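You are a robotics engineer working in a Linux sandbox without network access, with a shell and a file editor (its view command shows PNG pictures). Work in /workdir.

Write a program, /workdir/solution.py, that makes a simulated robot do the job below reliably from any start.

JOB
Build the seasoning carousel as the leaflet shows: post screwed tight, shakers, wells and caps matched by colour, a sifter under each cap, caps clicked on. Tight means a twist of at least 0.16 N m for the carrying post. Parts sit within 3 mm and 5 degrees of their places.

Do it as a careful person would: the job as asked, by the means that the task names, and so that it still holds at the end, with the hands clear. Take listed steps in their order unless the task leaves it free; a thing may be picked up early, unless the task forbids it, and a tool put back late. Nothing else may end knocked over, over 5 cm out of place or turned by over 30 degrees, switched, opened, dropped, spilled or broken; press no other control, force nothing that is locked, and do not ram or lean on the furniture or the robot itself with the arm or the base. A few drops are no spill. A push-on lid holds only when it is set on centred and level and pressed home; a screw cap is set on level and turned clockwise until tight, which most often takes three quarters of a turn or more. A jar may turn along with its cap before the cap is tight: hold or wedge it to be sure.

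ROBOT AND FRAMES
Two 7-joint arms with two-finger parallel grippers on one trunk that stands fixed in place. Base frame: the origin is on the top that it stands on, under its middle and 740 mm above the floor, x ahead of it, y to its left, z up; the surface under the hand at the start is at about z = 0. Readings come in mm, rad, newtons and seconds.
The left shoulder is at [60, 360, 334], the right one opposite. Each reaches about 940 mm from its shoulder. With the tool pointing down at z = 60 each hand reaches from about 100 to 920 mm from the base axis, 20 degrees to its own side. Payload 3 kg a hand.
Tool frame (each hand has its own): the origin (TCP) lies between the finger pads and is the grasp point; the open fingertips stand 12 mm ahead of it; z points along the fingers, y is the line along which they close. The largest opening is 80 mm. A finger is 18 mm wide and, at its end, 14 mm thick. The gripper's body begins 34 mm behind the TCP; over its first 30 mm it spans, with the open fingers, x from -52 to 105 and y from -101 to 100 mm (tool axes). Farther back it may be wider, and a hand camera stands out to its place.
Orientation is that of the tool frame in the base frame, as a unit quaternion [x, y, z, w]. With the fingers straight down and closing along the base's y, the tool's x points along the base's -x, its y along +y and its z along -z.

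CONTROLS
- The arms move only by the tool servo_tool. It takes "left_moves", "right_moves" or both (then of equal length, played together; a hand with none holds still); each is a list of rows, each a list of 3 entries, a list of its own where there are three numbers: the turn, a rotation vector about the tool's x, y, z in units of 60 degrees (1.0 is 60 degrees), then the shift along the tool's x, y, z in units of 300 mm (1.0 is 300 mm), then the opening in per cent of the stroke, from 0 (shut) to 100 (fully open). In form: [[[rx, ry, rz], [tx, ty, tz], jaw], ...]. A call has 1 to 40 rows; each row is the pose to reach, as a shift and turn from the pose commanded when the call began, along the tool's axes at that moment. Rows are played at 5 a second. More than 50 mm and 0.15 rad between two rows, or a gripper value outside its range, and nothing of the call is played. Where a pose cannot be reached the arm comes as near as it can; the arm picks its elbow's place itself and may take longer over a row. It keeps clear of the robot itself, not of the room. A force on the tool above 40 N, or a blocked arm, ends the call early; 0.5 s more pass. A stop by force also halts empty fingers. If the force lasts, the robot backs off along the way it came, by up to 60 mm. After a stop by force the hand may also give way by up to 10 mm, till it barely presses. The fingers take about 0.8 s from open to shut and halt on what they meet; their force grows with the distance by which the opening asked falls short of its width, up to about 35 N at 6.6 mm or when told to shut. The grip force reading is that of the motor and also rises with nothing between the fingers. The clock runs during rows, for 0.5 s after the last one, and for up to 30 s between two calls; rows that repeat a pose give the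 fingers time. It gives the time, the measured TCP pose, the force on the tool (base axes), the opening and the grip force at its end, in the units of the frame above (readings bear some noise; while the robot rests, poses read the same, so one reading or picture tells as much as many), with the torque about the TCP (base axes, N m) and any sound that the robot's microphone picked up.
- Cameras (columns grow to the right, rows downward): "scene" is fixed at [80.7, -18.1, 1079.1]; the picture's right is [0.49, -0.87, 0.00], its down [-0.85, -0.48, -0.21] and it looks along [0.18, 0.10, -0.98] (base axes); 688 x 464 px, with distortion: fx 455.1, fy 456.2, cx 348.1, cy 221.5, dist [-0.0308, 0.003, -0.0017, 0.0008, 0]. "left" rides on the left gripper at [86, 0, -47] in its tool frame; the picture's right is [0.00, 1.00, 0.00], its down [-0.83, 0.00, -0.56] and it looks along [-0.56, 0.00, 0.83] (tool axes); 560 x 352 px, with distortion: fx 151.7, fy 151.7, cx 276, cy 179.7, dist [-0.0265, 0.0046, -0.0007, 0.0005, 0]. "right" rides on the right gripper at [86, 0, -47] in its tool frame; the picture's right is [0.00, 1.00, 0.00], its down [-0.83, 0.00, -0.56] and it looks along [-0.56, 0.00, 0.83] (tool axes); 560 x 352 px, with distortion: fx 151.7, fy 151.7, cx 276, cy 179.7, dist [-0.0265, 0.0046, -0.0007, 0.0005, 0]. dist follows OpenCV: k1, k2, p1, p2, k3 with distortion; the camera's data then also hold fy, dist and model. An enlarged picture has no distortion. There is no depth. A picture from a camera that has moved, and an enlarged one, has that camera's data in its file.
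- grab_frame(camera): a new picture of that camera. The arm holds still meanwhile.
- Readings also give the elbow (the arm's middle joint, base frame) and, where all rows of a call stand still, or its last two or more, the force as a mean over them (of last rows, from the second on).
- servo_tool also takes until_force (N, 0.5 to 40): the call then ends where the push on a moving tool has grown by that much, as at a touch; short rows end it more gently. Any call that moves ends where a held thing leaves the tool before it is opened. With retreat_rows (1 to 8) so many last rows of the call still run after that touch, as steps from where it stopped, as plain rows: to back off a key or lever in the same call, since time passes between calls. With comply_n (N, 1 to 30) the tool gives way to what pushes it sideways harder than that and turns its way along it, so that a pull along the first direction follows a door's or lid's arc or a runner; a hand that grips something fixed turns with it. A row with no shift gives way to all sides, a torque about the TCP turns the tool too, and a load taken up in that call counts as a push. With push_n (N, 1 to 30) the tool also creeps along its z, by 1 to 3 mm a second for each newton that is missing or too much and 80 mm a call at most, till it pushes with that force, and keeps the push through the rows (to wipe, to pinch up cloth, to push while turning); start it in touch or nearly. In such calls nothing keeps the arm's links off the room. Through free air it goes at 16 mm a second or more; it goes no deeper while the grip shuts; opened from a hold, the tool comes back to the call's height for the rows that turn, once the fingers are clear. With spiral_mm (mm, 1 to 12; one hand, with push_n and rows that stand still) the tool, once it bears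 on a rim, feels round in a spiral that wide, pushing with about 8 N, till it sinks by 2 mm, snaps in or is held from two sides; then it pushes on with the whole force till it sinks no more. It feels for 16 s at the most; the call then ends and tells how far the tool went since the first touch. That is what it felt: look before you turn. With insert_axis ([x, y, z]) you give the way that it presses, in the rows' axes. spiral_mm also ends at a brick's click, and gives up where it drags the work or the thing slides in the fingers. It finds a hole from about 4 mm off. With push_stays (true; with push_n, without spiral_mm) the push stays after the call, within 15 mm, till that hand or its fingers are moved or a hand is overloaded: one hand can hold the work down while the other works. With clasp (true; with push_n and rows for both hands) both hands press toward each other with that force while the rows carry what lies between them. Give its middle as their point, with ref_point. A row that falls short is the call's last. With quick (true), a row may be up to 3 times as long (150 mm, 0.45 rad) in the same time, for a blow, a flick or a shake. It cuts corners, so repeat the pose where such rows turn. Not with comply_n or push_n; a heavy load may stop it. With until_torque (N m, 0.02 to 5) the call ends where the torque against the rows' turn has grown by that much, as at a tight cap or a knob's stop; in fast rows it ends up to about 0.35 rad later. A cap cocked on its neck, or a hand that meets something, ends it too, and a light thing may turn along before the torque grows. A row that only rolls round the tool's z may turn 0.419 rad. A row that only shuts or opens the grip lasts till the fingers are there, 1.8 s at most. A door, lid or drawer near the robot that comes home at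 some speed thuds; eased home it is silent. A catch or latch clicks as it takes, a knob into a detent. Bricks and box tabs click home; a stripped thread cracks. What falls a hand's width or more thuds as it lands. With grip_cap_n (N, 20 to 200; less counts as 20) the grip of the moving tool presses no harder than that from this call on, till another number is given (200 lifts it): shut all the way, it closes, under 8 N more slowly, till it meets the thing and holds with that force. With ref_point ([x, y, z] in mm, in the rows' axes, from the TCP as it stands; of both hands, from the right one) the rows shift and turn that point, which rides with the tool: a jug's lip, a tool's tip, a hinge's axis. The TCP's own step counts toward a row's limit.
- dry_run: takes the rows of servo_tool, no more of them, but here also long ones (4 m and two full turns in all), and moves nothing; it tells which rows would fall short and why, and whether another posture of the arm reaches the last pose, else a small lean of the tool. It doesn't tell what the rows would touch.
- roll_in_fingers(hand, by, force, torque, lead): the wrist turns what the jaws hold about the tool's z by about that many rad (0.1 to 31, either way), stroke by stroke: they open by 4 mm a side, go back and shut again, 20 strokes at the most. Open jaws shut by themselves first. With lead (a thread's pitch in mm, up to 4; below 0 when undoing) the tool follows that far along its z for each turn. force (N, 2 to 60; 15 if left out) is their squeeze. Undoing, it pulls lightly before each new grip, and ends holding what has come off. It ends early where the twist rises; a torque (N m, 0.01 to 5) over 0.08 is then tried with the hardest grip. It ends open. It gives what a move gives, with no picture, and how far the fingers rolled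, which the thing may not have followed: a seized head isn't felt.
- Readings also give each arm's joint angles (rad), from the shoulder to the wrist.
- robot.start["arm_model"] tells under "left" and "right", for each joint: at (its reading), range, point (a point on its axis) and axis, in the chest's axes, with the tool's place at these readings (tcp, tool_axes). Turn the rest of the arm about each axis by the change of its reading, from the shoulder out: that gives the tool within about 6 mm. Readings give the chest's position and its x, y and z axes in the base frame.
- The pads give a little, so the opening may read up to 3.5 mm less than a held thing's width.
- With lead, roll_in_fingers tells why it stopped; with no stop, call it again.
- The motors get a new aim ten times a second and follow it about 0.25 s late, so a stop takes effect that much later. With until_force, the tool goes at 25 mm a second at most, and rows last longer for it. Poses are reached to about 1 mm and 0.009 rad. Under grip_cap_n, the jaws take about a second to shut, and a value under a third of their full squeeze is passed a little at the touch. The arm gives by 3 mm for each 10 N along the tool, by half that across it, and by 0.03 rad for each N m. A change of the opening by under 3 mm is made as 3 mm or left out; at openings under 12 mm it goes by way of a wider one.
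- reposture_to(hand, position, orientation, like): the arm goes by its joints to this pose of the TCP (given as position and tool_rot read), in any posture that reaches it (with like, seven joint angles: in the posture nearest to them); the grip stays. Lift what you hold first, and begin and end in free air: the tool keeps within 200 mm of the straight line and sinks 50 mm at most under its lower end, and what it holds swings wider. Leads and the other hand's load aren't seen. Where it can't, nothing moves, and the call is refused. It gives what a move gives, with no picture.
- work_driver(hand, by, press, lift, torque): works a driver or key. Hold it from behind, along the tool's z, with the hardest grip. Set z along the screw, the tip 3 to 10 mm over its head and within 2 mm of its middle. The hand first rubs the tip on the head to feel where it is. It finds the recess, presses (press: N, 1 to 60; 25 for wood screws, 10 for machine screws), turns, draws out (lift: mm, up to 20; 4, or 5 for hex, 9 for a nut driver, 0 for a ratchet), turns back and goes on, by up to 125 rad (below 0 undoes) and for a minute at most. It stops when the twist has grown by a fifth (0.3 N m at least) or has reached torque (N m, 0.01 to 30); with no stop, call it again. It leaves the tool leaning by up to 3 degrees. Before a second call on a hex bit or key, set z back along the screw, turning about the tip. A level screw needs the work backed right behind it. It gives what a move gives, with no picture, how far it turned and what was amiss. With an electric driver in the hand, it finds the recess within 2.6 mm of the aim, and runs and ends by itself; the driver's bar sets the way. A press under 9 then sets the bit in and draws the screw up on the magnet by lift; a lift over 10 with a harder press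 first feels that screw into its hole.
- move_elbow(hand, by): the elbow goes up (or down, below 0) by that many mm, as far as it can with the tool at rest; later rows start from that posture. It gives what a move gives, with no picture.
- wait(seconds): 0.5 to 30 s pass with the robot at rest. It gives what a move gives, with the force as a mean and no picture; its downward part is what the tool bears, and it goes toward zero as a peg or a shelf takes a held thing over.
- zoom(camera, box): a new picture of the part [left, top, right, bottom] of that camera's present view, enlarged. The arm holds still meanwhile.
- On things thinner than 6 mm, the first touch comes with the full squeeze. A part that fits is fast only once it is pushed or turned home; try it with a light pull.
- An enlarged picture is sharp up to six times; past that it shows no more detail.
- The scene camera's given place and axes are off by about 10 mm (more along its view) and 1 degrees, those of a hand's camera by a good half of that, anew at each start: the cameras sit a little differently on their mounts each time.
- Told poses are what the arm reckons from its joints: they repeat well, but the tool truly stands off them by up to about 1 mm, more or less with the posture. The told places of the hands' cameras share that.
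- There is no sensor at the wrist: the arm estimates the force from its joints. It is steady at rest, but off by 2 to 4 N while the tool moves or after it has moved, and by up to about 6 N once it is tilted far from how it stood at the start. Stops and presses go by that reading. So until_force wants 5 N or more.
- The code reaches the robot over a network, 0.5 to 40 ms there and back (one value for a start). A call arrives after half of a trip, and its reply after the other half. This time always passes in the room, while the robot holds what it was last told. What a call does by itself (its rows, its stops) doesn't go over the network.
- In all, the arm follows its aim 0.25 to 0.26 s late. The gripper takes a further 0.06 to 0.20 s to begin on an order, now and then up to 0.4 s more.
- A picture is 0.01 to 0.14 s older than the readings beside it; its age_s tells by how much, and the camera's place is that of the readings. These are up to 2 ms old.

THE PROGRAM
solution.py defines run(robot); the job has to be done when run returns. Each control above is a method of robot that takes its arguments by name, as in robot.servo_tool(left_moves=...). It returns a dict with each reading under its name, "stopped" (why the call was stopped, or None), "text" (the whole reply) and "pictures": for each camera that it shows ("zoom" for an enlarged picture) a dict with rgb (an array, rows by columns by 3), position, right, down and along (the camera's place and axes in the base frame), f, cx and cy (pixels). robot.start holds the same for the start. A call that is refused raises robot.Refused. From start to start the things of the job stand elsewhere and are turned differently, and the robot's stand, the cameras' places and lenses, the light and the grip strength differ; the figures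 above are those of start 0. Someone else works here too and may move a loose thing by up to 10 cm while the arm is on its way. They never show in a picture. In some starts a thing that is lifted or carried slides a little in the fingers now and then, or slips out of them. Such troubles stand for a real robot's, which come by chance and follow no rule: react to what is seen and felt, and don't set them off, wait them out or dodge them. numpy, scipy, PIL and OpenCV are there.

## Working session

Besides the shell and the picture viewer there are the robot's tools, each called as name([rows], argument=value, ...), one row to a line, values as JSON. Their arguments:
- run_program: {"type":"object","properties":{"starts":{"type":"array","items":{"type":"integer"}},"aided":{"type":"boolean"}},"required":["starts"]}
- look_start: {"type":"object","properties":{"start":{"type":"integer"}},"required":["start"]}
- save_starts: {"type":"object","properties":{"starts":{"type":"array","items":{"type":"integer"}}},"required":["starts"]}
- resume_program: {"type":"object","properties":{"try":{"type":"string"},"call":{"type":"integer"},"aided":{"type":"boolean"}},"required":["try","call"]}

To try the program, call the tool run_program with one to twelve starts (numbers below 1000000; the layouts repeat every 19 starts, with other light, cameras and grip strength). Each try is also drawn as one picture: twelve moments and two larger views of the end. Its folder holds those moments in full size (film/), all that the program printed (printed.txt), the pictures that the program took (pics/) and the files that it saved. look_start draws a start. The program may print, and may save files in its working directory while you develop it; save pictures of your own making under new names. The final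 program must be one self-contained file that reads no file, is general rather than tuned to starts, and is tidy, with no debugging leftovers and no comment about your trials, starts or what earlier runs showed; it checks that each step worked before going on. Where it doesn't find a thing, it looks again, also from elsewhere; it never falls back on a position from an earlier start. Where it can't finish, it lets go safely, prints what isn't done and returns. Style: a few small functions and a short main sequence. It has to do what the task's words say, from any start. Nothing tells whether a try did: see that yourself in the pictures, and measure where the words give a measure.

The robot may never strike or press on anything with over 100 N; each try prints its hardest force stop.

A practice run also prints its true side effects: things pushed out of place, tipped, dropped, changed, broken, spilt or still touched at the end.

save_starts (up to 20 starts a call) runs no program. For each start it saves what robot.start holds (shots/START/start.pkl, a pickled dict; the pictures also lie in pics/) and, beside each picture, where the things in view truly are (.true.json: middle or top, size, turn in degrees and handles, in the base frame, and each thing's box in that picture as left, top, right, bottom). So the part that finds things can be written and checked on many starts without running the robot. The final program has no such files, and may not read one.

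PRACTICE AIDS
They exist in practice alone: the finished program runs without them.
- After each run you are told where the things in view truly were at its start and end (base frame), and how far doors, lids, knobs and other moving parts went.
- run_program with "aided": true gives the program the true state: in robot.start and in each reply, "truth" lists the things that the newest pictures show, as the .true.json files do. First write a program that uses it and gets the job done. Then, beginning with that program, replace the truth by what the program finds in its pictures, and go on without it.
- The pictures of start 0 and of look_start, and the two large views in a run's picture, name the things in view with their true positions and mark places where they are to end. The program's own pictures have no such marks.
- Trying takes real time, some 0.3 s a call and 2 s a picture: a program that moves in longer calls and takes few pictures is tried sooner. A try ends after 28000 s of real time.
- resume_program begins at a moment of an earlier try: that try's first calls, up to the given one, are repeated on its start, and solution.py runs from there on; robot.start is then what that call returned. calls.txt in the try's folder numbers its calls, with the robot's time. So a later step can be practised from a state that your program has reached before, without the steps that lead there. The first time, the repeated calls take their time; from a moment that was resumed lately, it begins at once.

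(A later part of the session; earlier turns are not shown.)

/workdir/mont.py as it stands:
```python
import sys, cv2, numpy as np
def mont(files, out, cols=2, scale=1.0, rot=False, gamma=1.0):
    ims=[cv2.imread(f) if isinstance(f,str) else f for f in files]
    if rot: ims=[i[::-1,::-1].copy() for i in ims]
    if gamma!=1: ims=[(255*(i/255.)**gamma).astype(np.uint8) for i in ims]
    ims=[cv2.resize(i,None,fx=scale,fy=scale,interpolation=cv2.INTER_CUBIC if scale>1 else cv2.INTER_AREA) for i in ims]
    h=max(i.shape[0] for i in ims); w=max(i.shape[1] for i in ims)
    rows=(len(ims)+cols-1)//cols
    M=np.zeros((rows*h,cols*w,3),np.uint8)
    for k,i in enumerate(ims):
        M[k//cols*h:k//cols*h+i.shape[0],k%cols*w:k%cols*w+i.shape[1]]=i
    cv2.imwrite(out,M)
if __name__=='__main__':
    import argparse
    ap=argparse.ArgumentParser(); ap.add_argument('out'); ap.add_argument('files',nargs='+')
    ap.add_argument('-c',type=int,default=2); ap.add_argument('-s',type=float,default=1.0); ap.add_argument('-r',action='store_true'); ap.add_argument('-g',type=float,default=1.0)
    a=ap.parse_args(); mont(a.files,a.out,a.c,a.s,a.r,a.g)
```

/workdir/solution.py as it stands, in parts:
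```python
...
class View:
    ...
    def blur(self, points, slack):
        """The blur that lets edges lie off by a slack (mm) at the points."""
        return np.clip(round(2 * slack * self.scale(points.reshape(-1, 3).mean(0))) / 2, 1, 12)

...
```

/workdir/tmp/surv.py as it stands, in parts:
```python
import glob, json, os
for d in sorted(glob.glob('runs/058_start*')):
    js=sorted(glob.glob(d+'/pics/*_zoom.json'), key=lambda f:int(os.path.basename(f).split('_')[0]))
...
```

View /workdir/tmp/m1.png

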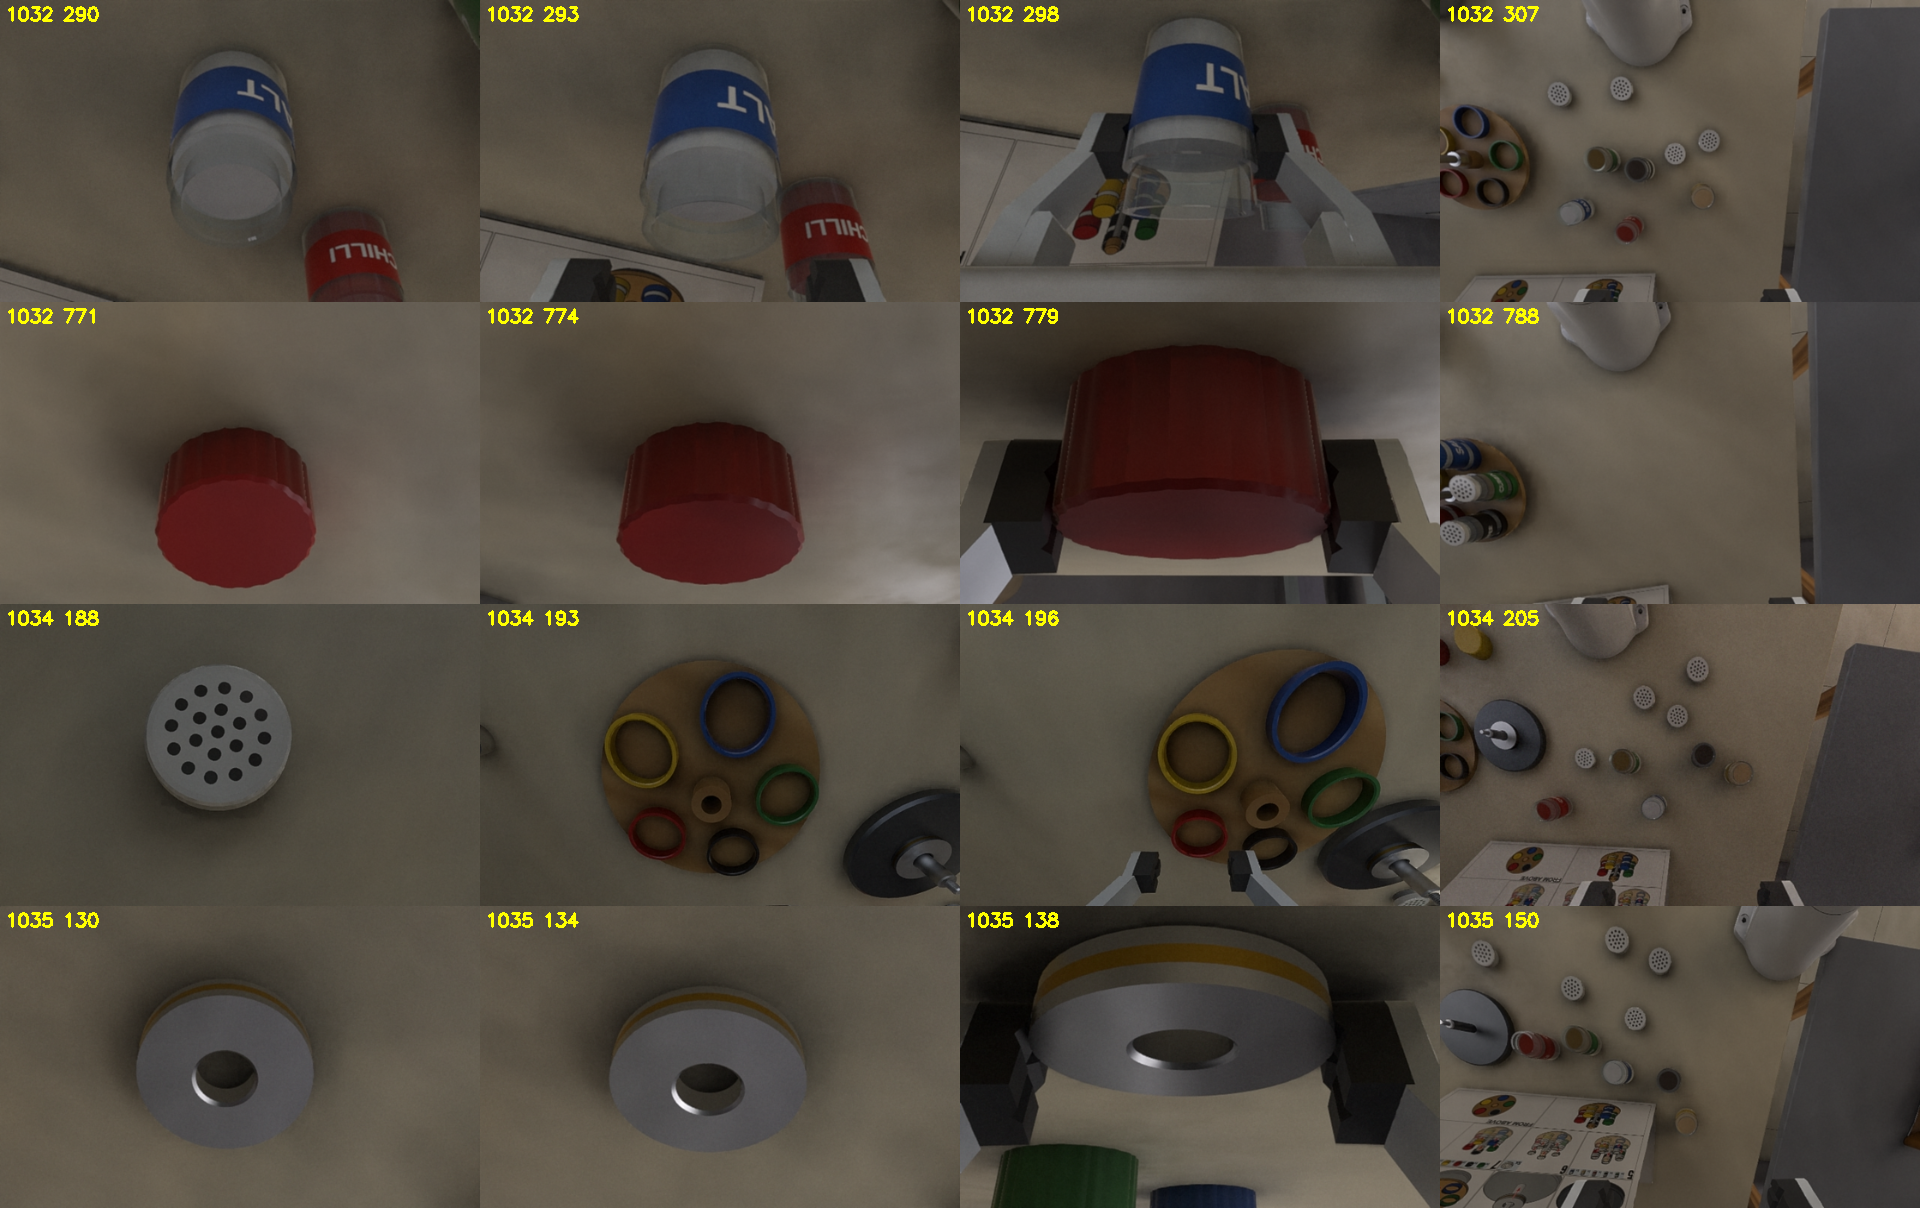

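View /workdir/tmp/m2.png

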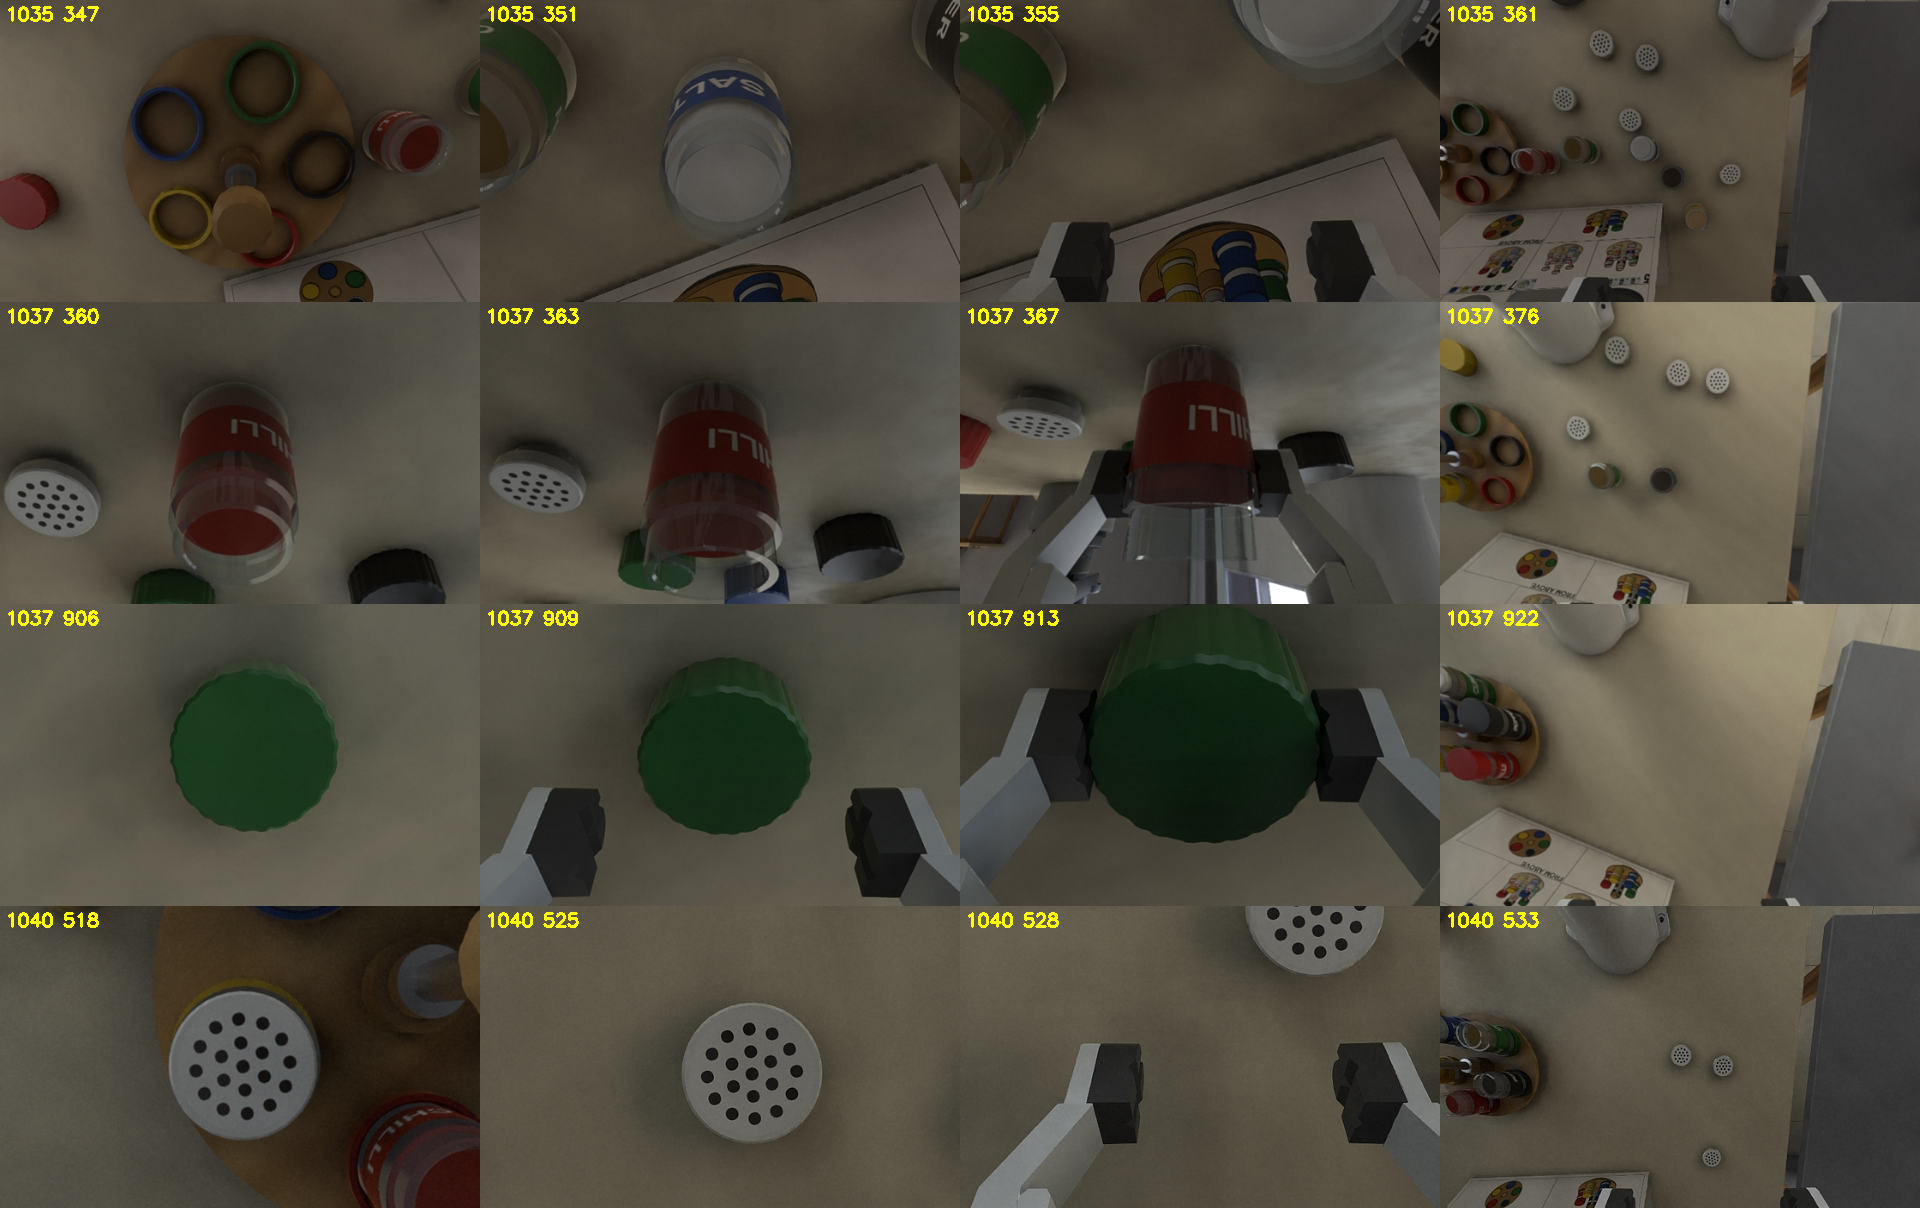

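```bash
cd /workdir; python - <<'E'
import glob, os, cv2
from mont import mont
def pics(s,n,k):
    fs=sorted(glob.glob(f'runs/058_start{s}/pics/*_zoom.png'), key=lambda f:int(os.path.basename(f).split('_')[0]))
    i=[int(os.path.basename(f).split('_')[0]) for f in fs].index(n)
    out=[]
    for f in fs[i:i+k]:
        im=cv2.imread(f); im=cv2.resize(im,(480,302))
        cv2.putText(im,s+' '+os.path.basename(f)[:3],(5,20),0,0.6,(0,255,255),2)
        out.append(im)
    return out
mont(pics('1037',376,20),'tmp/m1.png',4,1.0)
mont(pics('1032',788,8)+pics('1035',150,8)+pics('1037',922,8),'tmp/m2.png',4,1.0)
E
sed -n 362,440p runs/058_start1037/calls.txt | tr '\n' ';'
```

```text
362 658.3 s wait;363 658.3 s zoom;364 665.3 s reposture_to;365 666.9 s reposture_to;366 668.8 s reposture_to;367 669.8 s wait;368 669.8 s zoom;369 672.5 s reposture_to;370 673.5 s wait;371 673.5 s zoom;372 675.6 s reposture_to;373 677.8 s reposture_to;374 678.8 s wait;375 678.8 s zoom;376 706.8 s reposture_to;377 708.5 s reposture_to;378 710.2 s reposture_to;379 711.9 s reposture_to;380 712.9 s wait;381 712.9 s zoom;382 714.6 s reposture_to;383 716.3 s reposture_to;384 718.0 s reposture_to;385 719.7 s reposture_to;386 721.3 s reposture_to;387 722.3 s wait;388 722.4 s zoom;389 723.9 s reposture_to;390 724.9 s wait;391 724.9 s zoom;392 726.7 s reposture_to;393 728.5 s reposture_to;394 730.2 s reposture_to;395 731.2 s wait;396 731.2 s zoom;397 739.1 s reposture_to;398 740.7 s reposture_to;399 744.4 s servo_tool;400 748.0 s servo_tool;401 749.5 s servo_tool;402 752.0 s servo_tool;403 753.7 s servo_tool;404 755.5 s reposture_to;405 757.3 s reposture_to;406 759.1 s reposture_to;407 760.8 s reposture_to;408 762.6 s reposture_to;409 766.1 s servo_tool;410 774.8 s servo_tool;411 776.1 s servo_tool;412 778.6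 s servo_tool;413 780.1 s servo_tool;414 781.5 s servo_tool;415 783.3 s reposture_to;416 785.0 s reposture_to;417 786.8 s reposture_to;418 788.6 s reposture_to;419 789.6 s wait;420 789.6 s zoom;421 791.4 s reposture_to;422 793.0 s reposture_to;423 794.7 s reposture_to;424 796.4 s reposture_to;425 798.1 s reposture_to;426 799.1 s wait;427 799.1 s zoom;428 800.6 s reposture_to;429 801.6 s wait;430 801.6 s zoom;431 803.5 s reposture_to;432 805.4 s reposture_to;433 807.3 s reposture_to;434 808.3 s wait;435 808.3 s zoom;436 815.0 s reposture_to;437 816.5 s reposture_to;438 818.3 s reposture_to;439 819.3 s wait;440 819.4 s zoom;
```

View /workdir/tmp/m1.png

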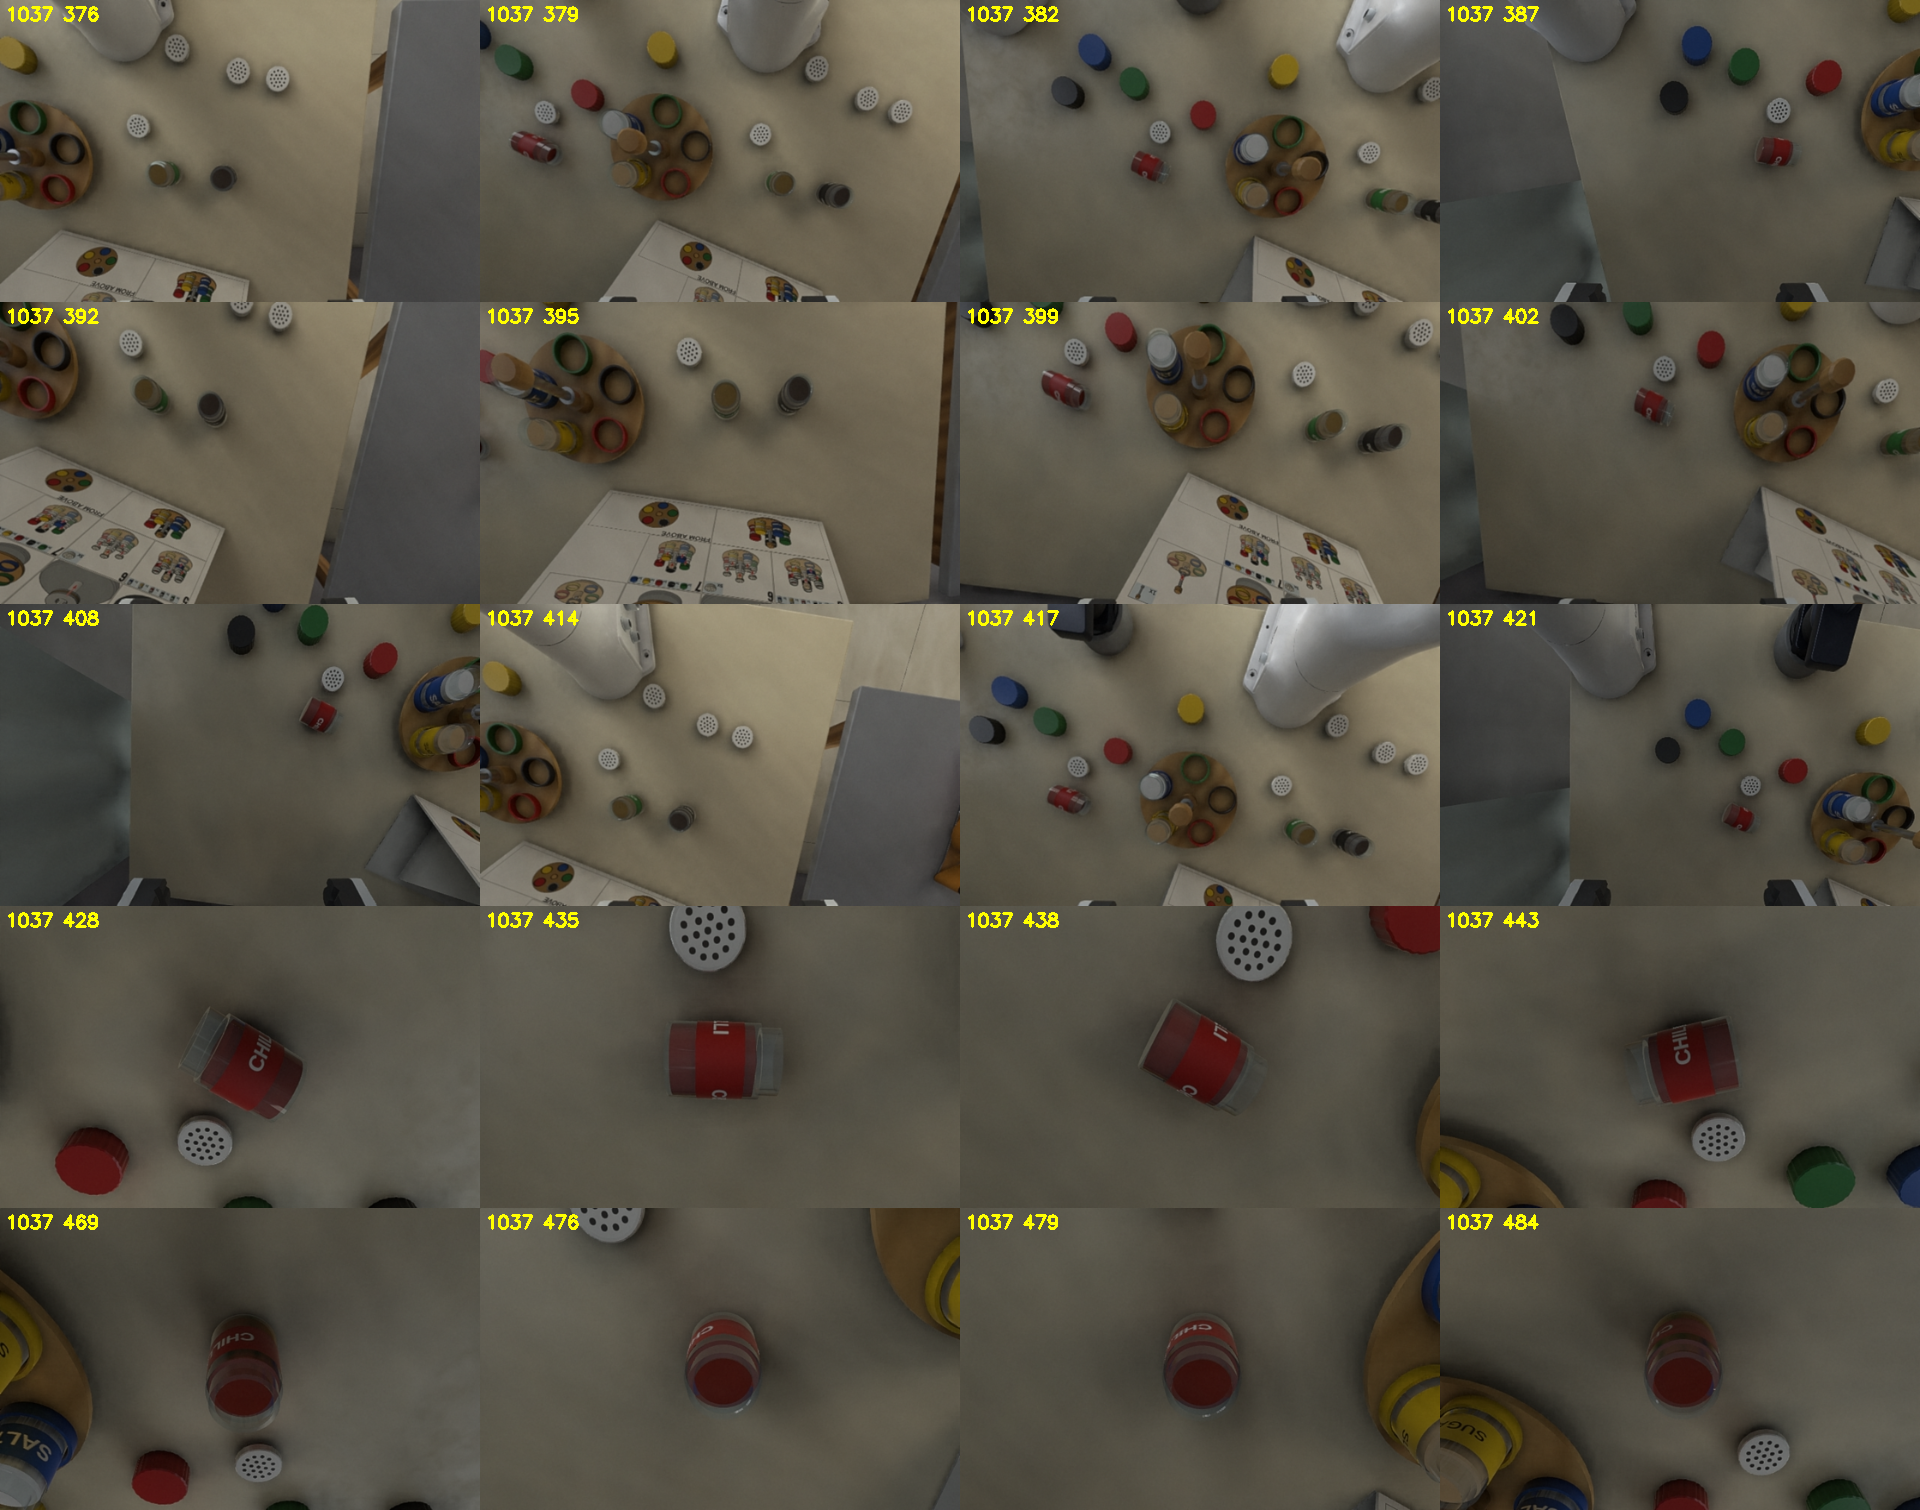

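View /workdir/tmp/m2.png

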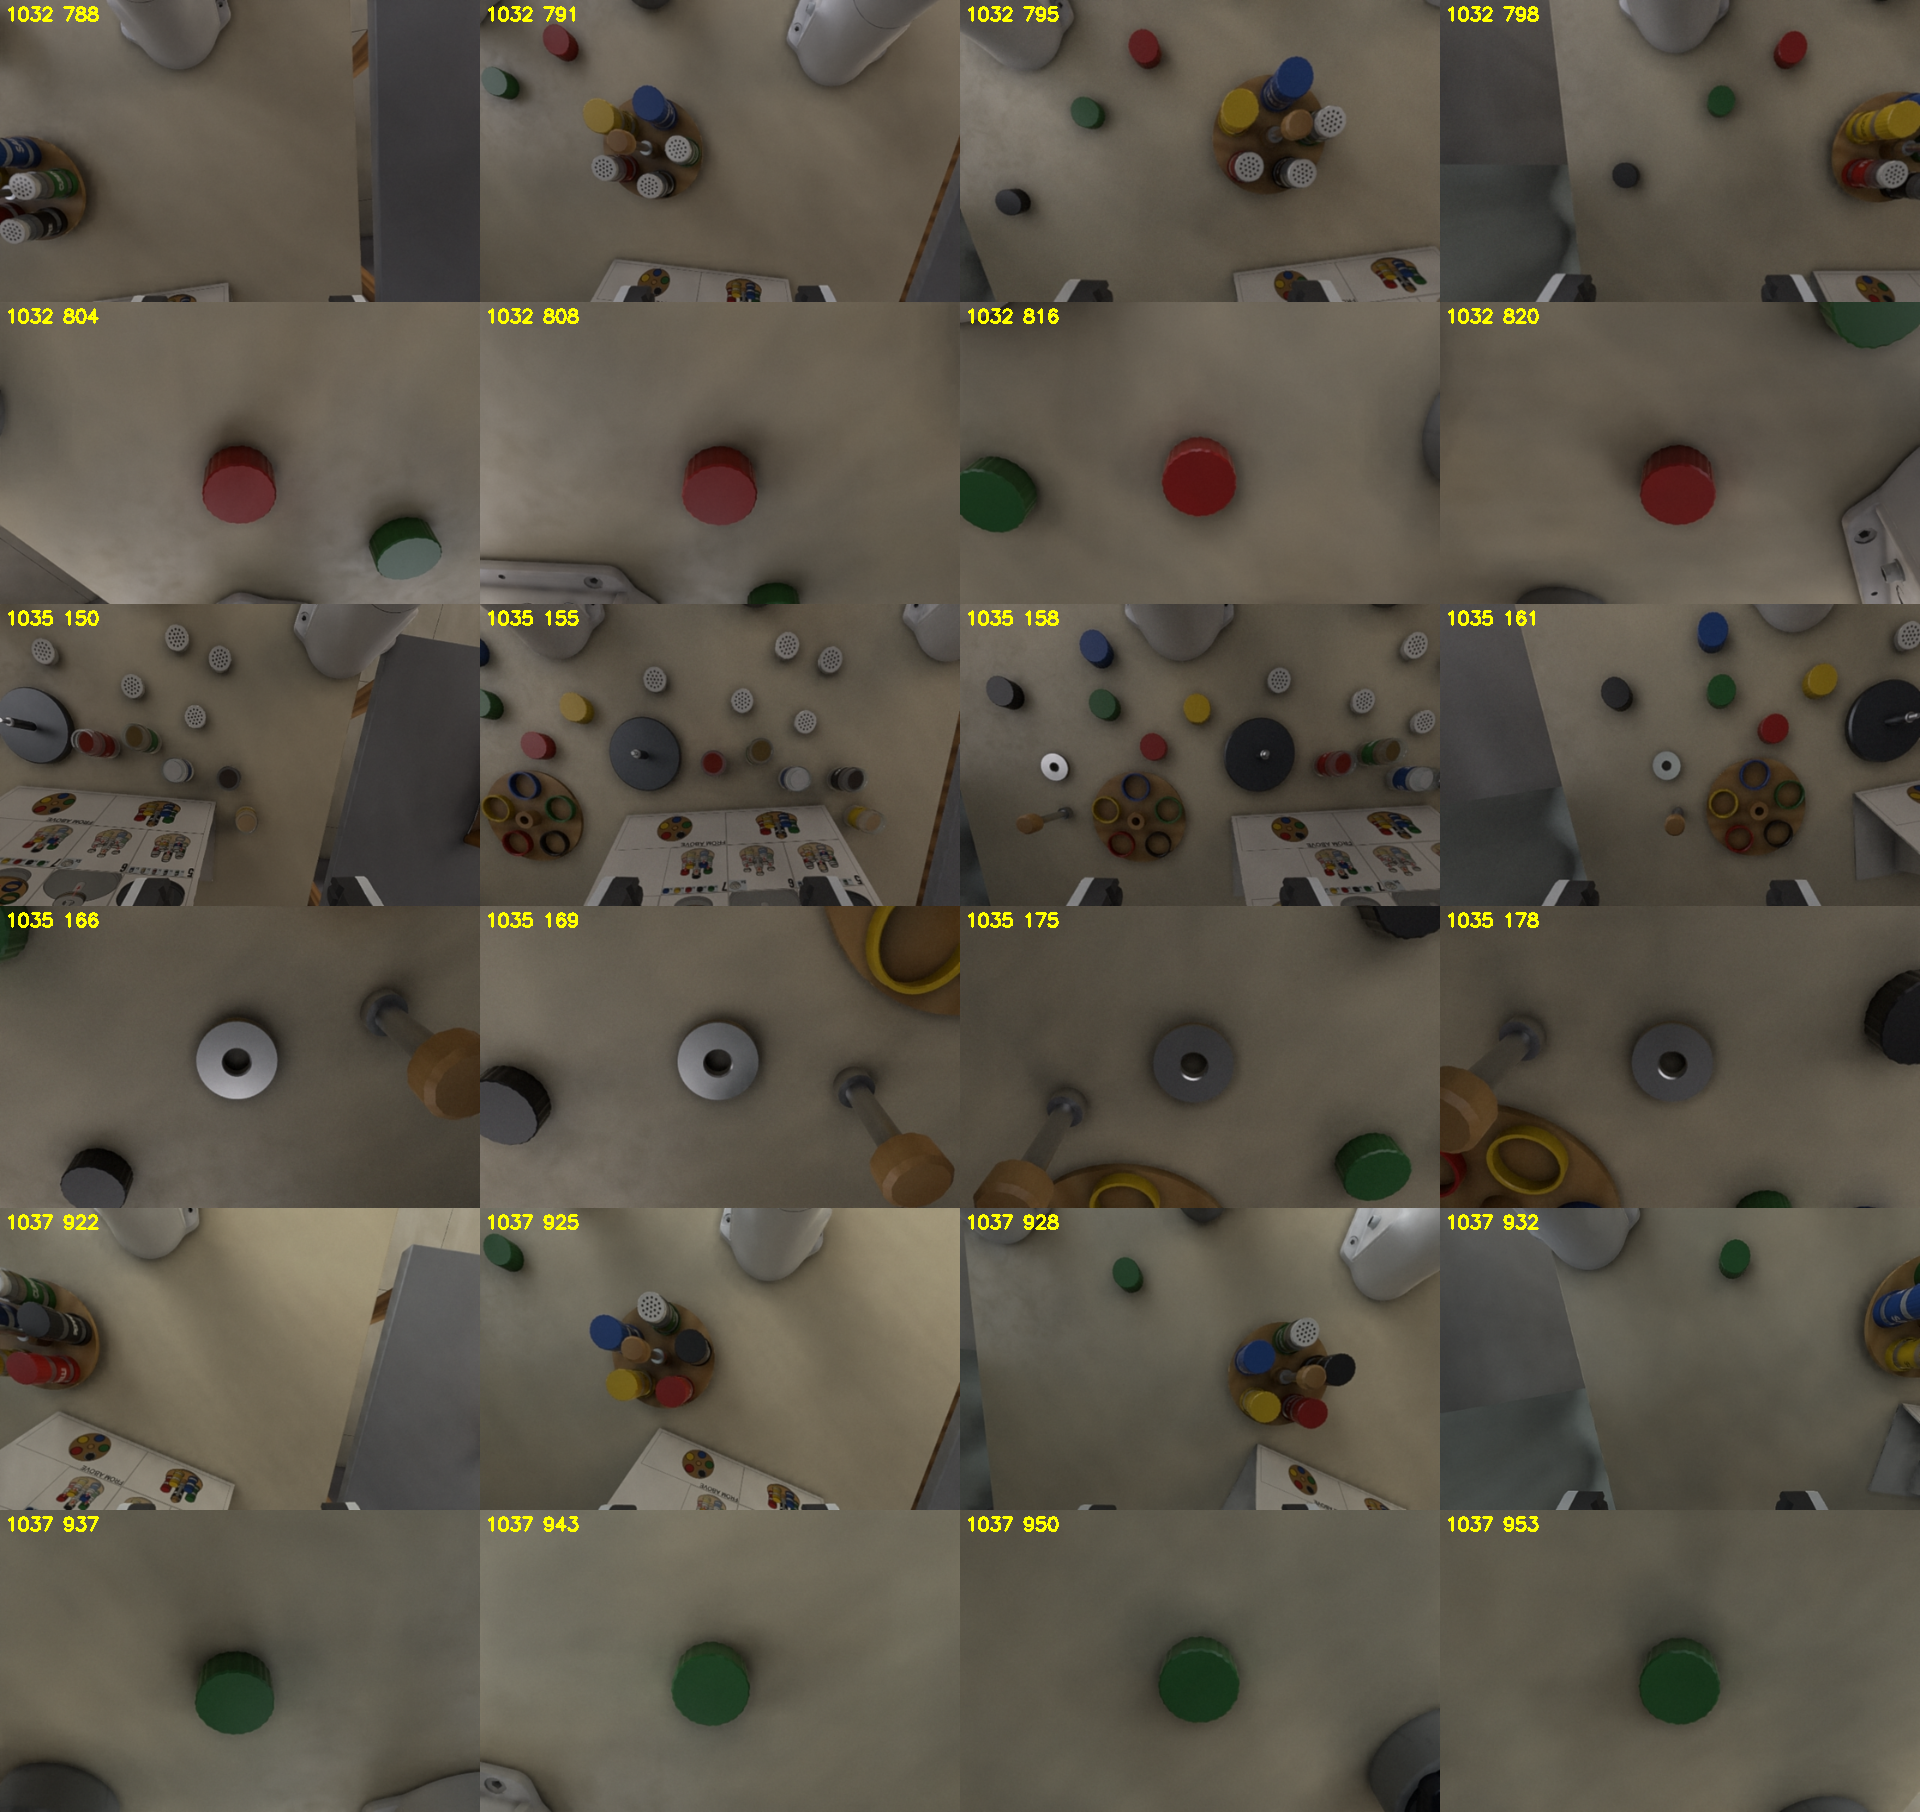

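```bash
cd /workdir; python - <<'E'
import glob, os, cv2, numpy as np
from mont import mont
ims=[]
for d in sorted(glob.glob('runs/058_start*')):
    fs=sorted(glob.glob(d+'/pics/*_zoom.png'), key=lambda f:int(os.path.basename(f).split('_')[0]))
    f=sorted(glob.glob(d+'/film/11_*.png'))[0]
    im=cv2.imread(f)
    hsv=cv2.cvtColor(im,cv2.COLOR_BGR2HSV)
    m=((hsv[...,1]>170)&(hsv[...,2]>50)).astype(np.float32)
    m=cv2.blur(m,(61,61)); y,x=np.unravel_index(m.argmax(),m.shape)
    r=70; p=cv2.copyMakeBorder(im,r,r,r,r,cv2.BORDER_CONSTANT)
    c=cv2.resize(p[y:y+2*r,x:x+2*r],(420,420),interpolation=cv2.INTER_CUBIC)
    c=(255*(c/255.)**0.7).astype(np.uint8)
    cv2.putText(c,d[-4:],(5,20),0,0.6,(0,255,255),2); ims.append(c)
mont(ims,'tmp/m1.png',4,1.0)
E
grep -nE "open\(|imwrite|imread|pickle|truth|np\.(load|save)|print\(|trial|TODO|debug" solution.py; grep -nE "^(import|from) " solution.py; cmp solution.py runs/058_start1043/solution.py && echo "as tried"
```

```text
1983:        print("The carousel is built.")
1985:        print(f"Stopped: {trouble}. Not fitted:", ", ".join(f"{colour} {kind.name}".strip() for kind, colour in steps))
1:import itertools
2:from collections import namedtuple
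3:from contextlib import contextmanager, suppress
4:from dataclasses import dataclass, field, replace
6:import cv2
7:import numpy as np
8:from scipy import ndimage
9:from scipy.optimize import least_squares, linear_sum_assignment
10:from scipy.spatial.transform import Rotation
as tried
```

View /workdir/tmp/m1.png

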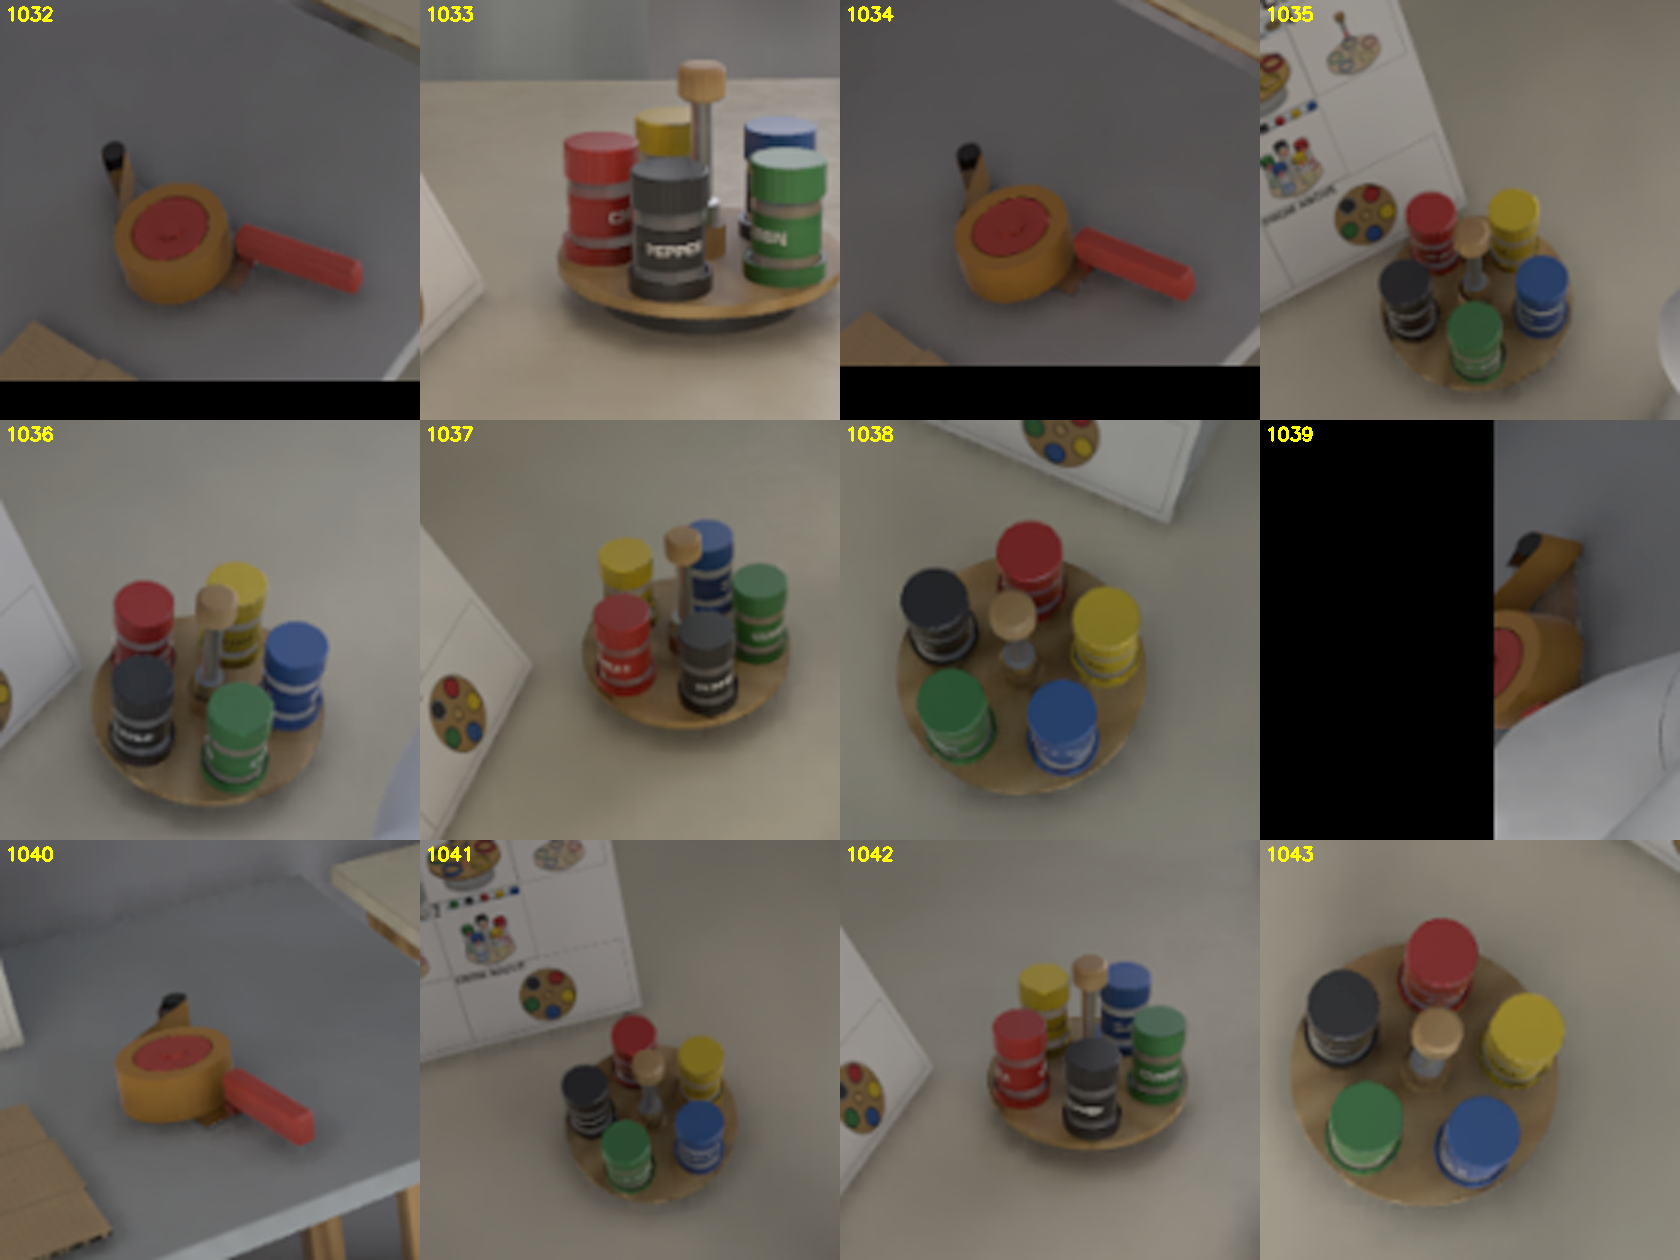

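```bash
cd /workdir; python - <<'E'
import glob
from mont import mont
mont([sorted(glob.glob(f'runs/058_start{s}/film/11_*.png'))[0] for s in (1032,1034,1039,1040)],'tmp/m1.png',2,1.5,gamma=0.7)
E
```

```text
(no output)
```

View /workdir/tmp/m1.png

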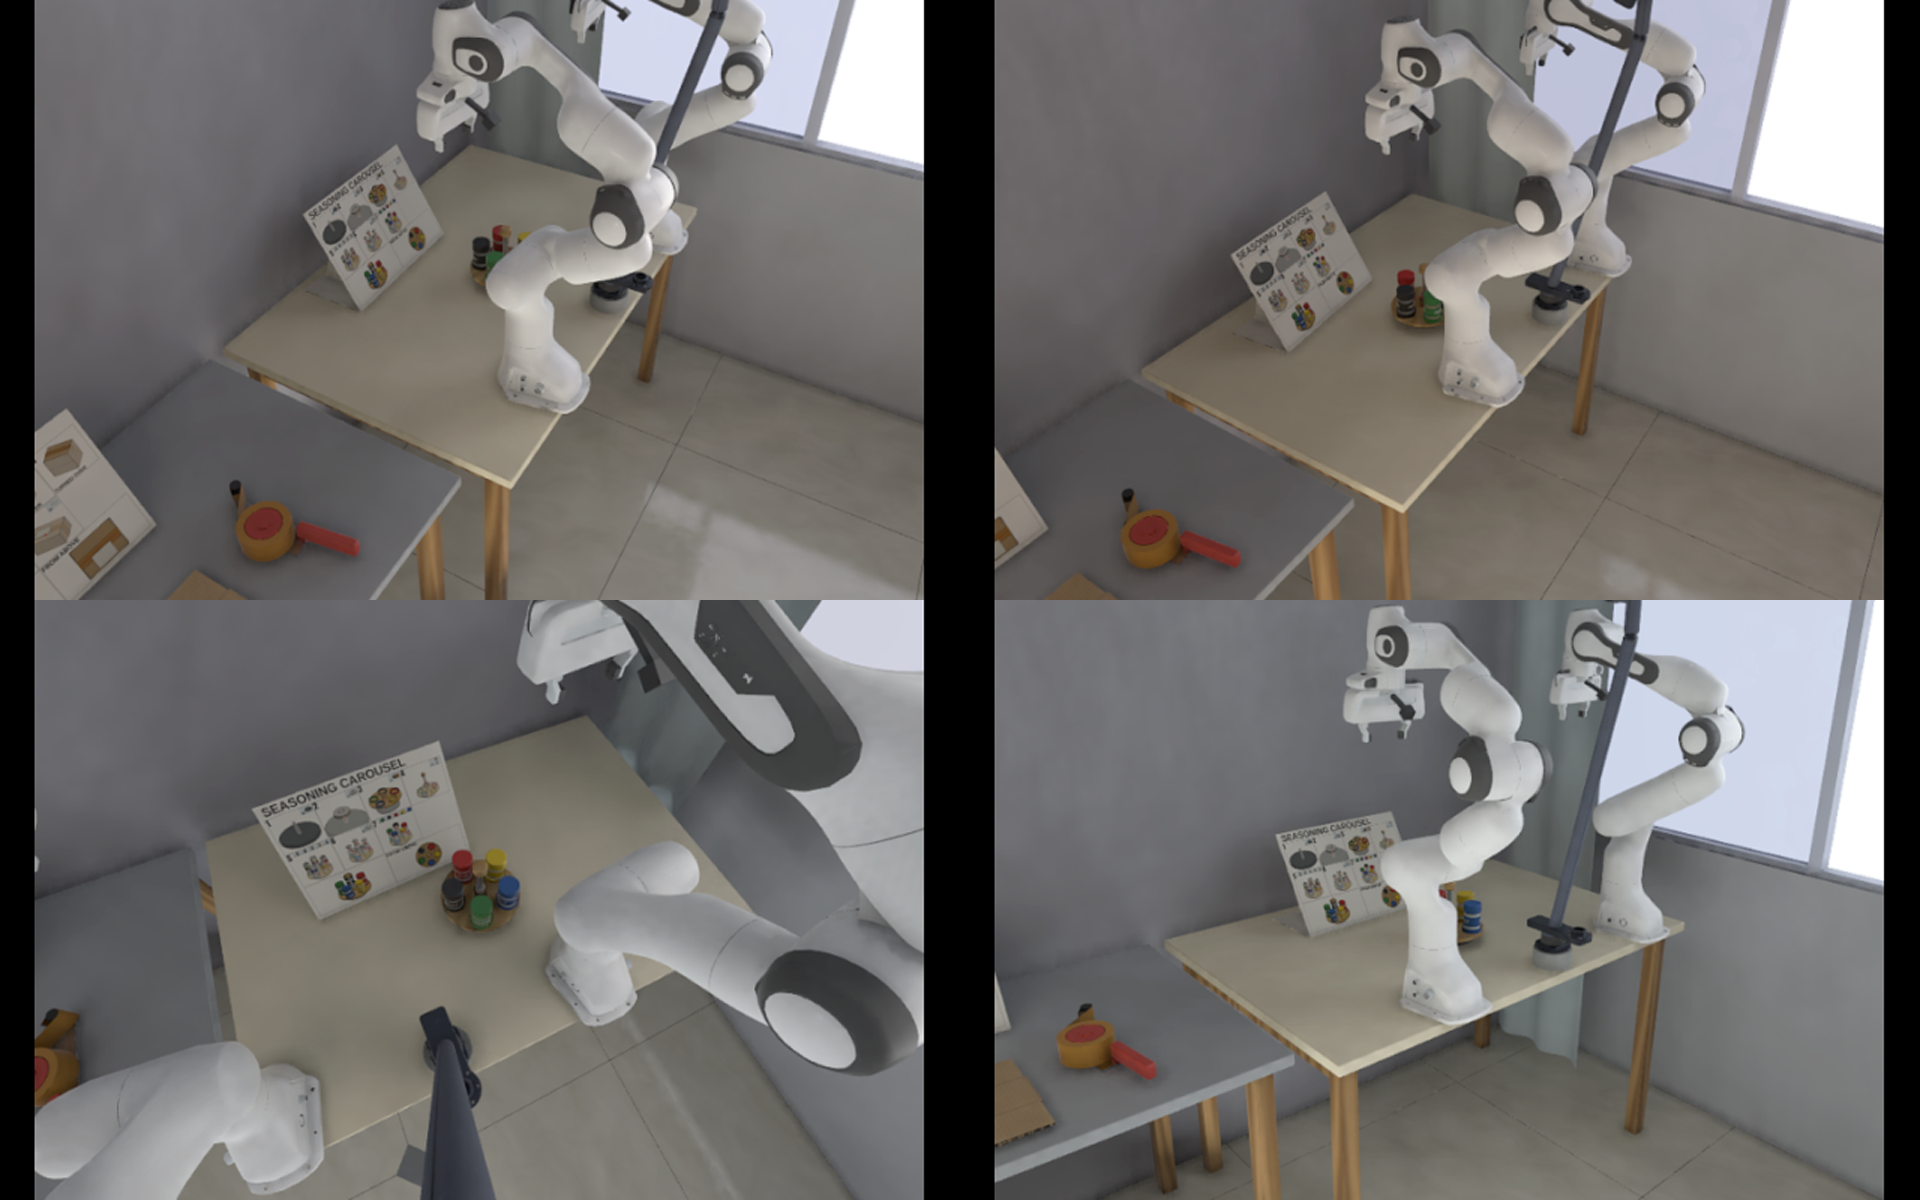

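```bash
cd /workdir; python - <<'E'
import glob, os, cv2
from mont import mont
ims=[]
for s in (1032,1034,1040):
    fs=sorted(glob.glob(f'runs/058_start{s}/pics/*_zoom.png'), key=lambda f:int(os.path.basename(f).split('_')[0]))
    for f in fs[-2:]:
        im=cv2.resize(cv2.imread(f),(636,400)); cv2.putText(im,f'{s} '+os.path.basename(f)[:3],(5,20),0,0.6,(0,255,255),2); ims.append(im)
    ims.append(cv2.imread(f'runs/058_start{s}/film.png')[600:,640:])
mont(ims,'tmp/m1.png',3,1.0,gamma=0.7)
E
```

```text
(no output)
```

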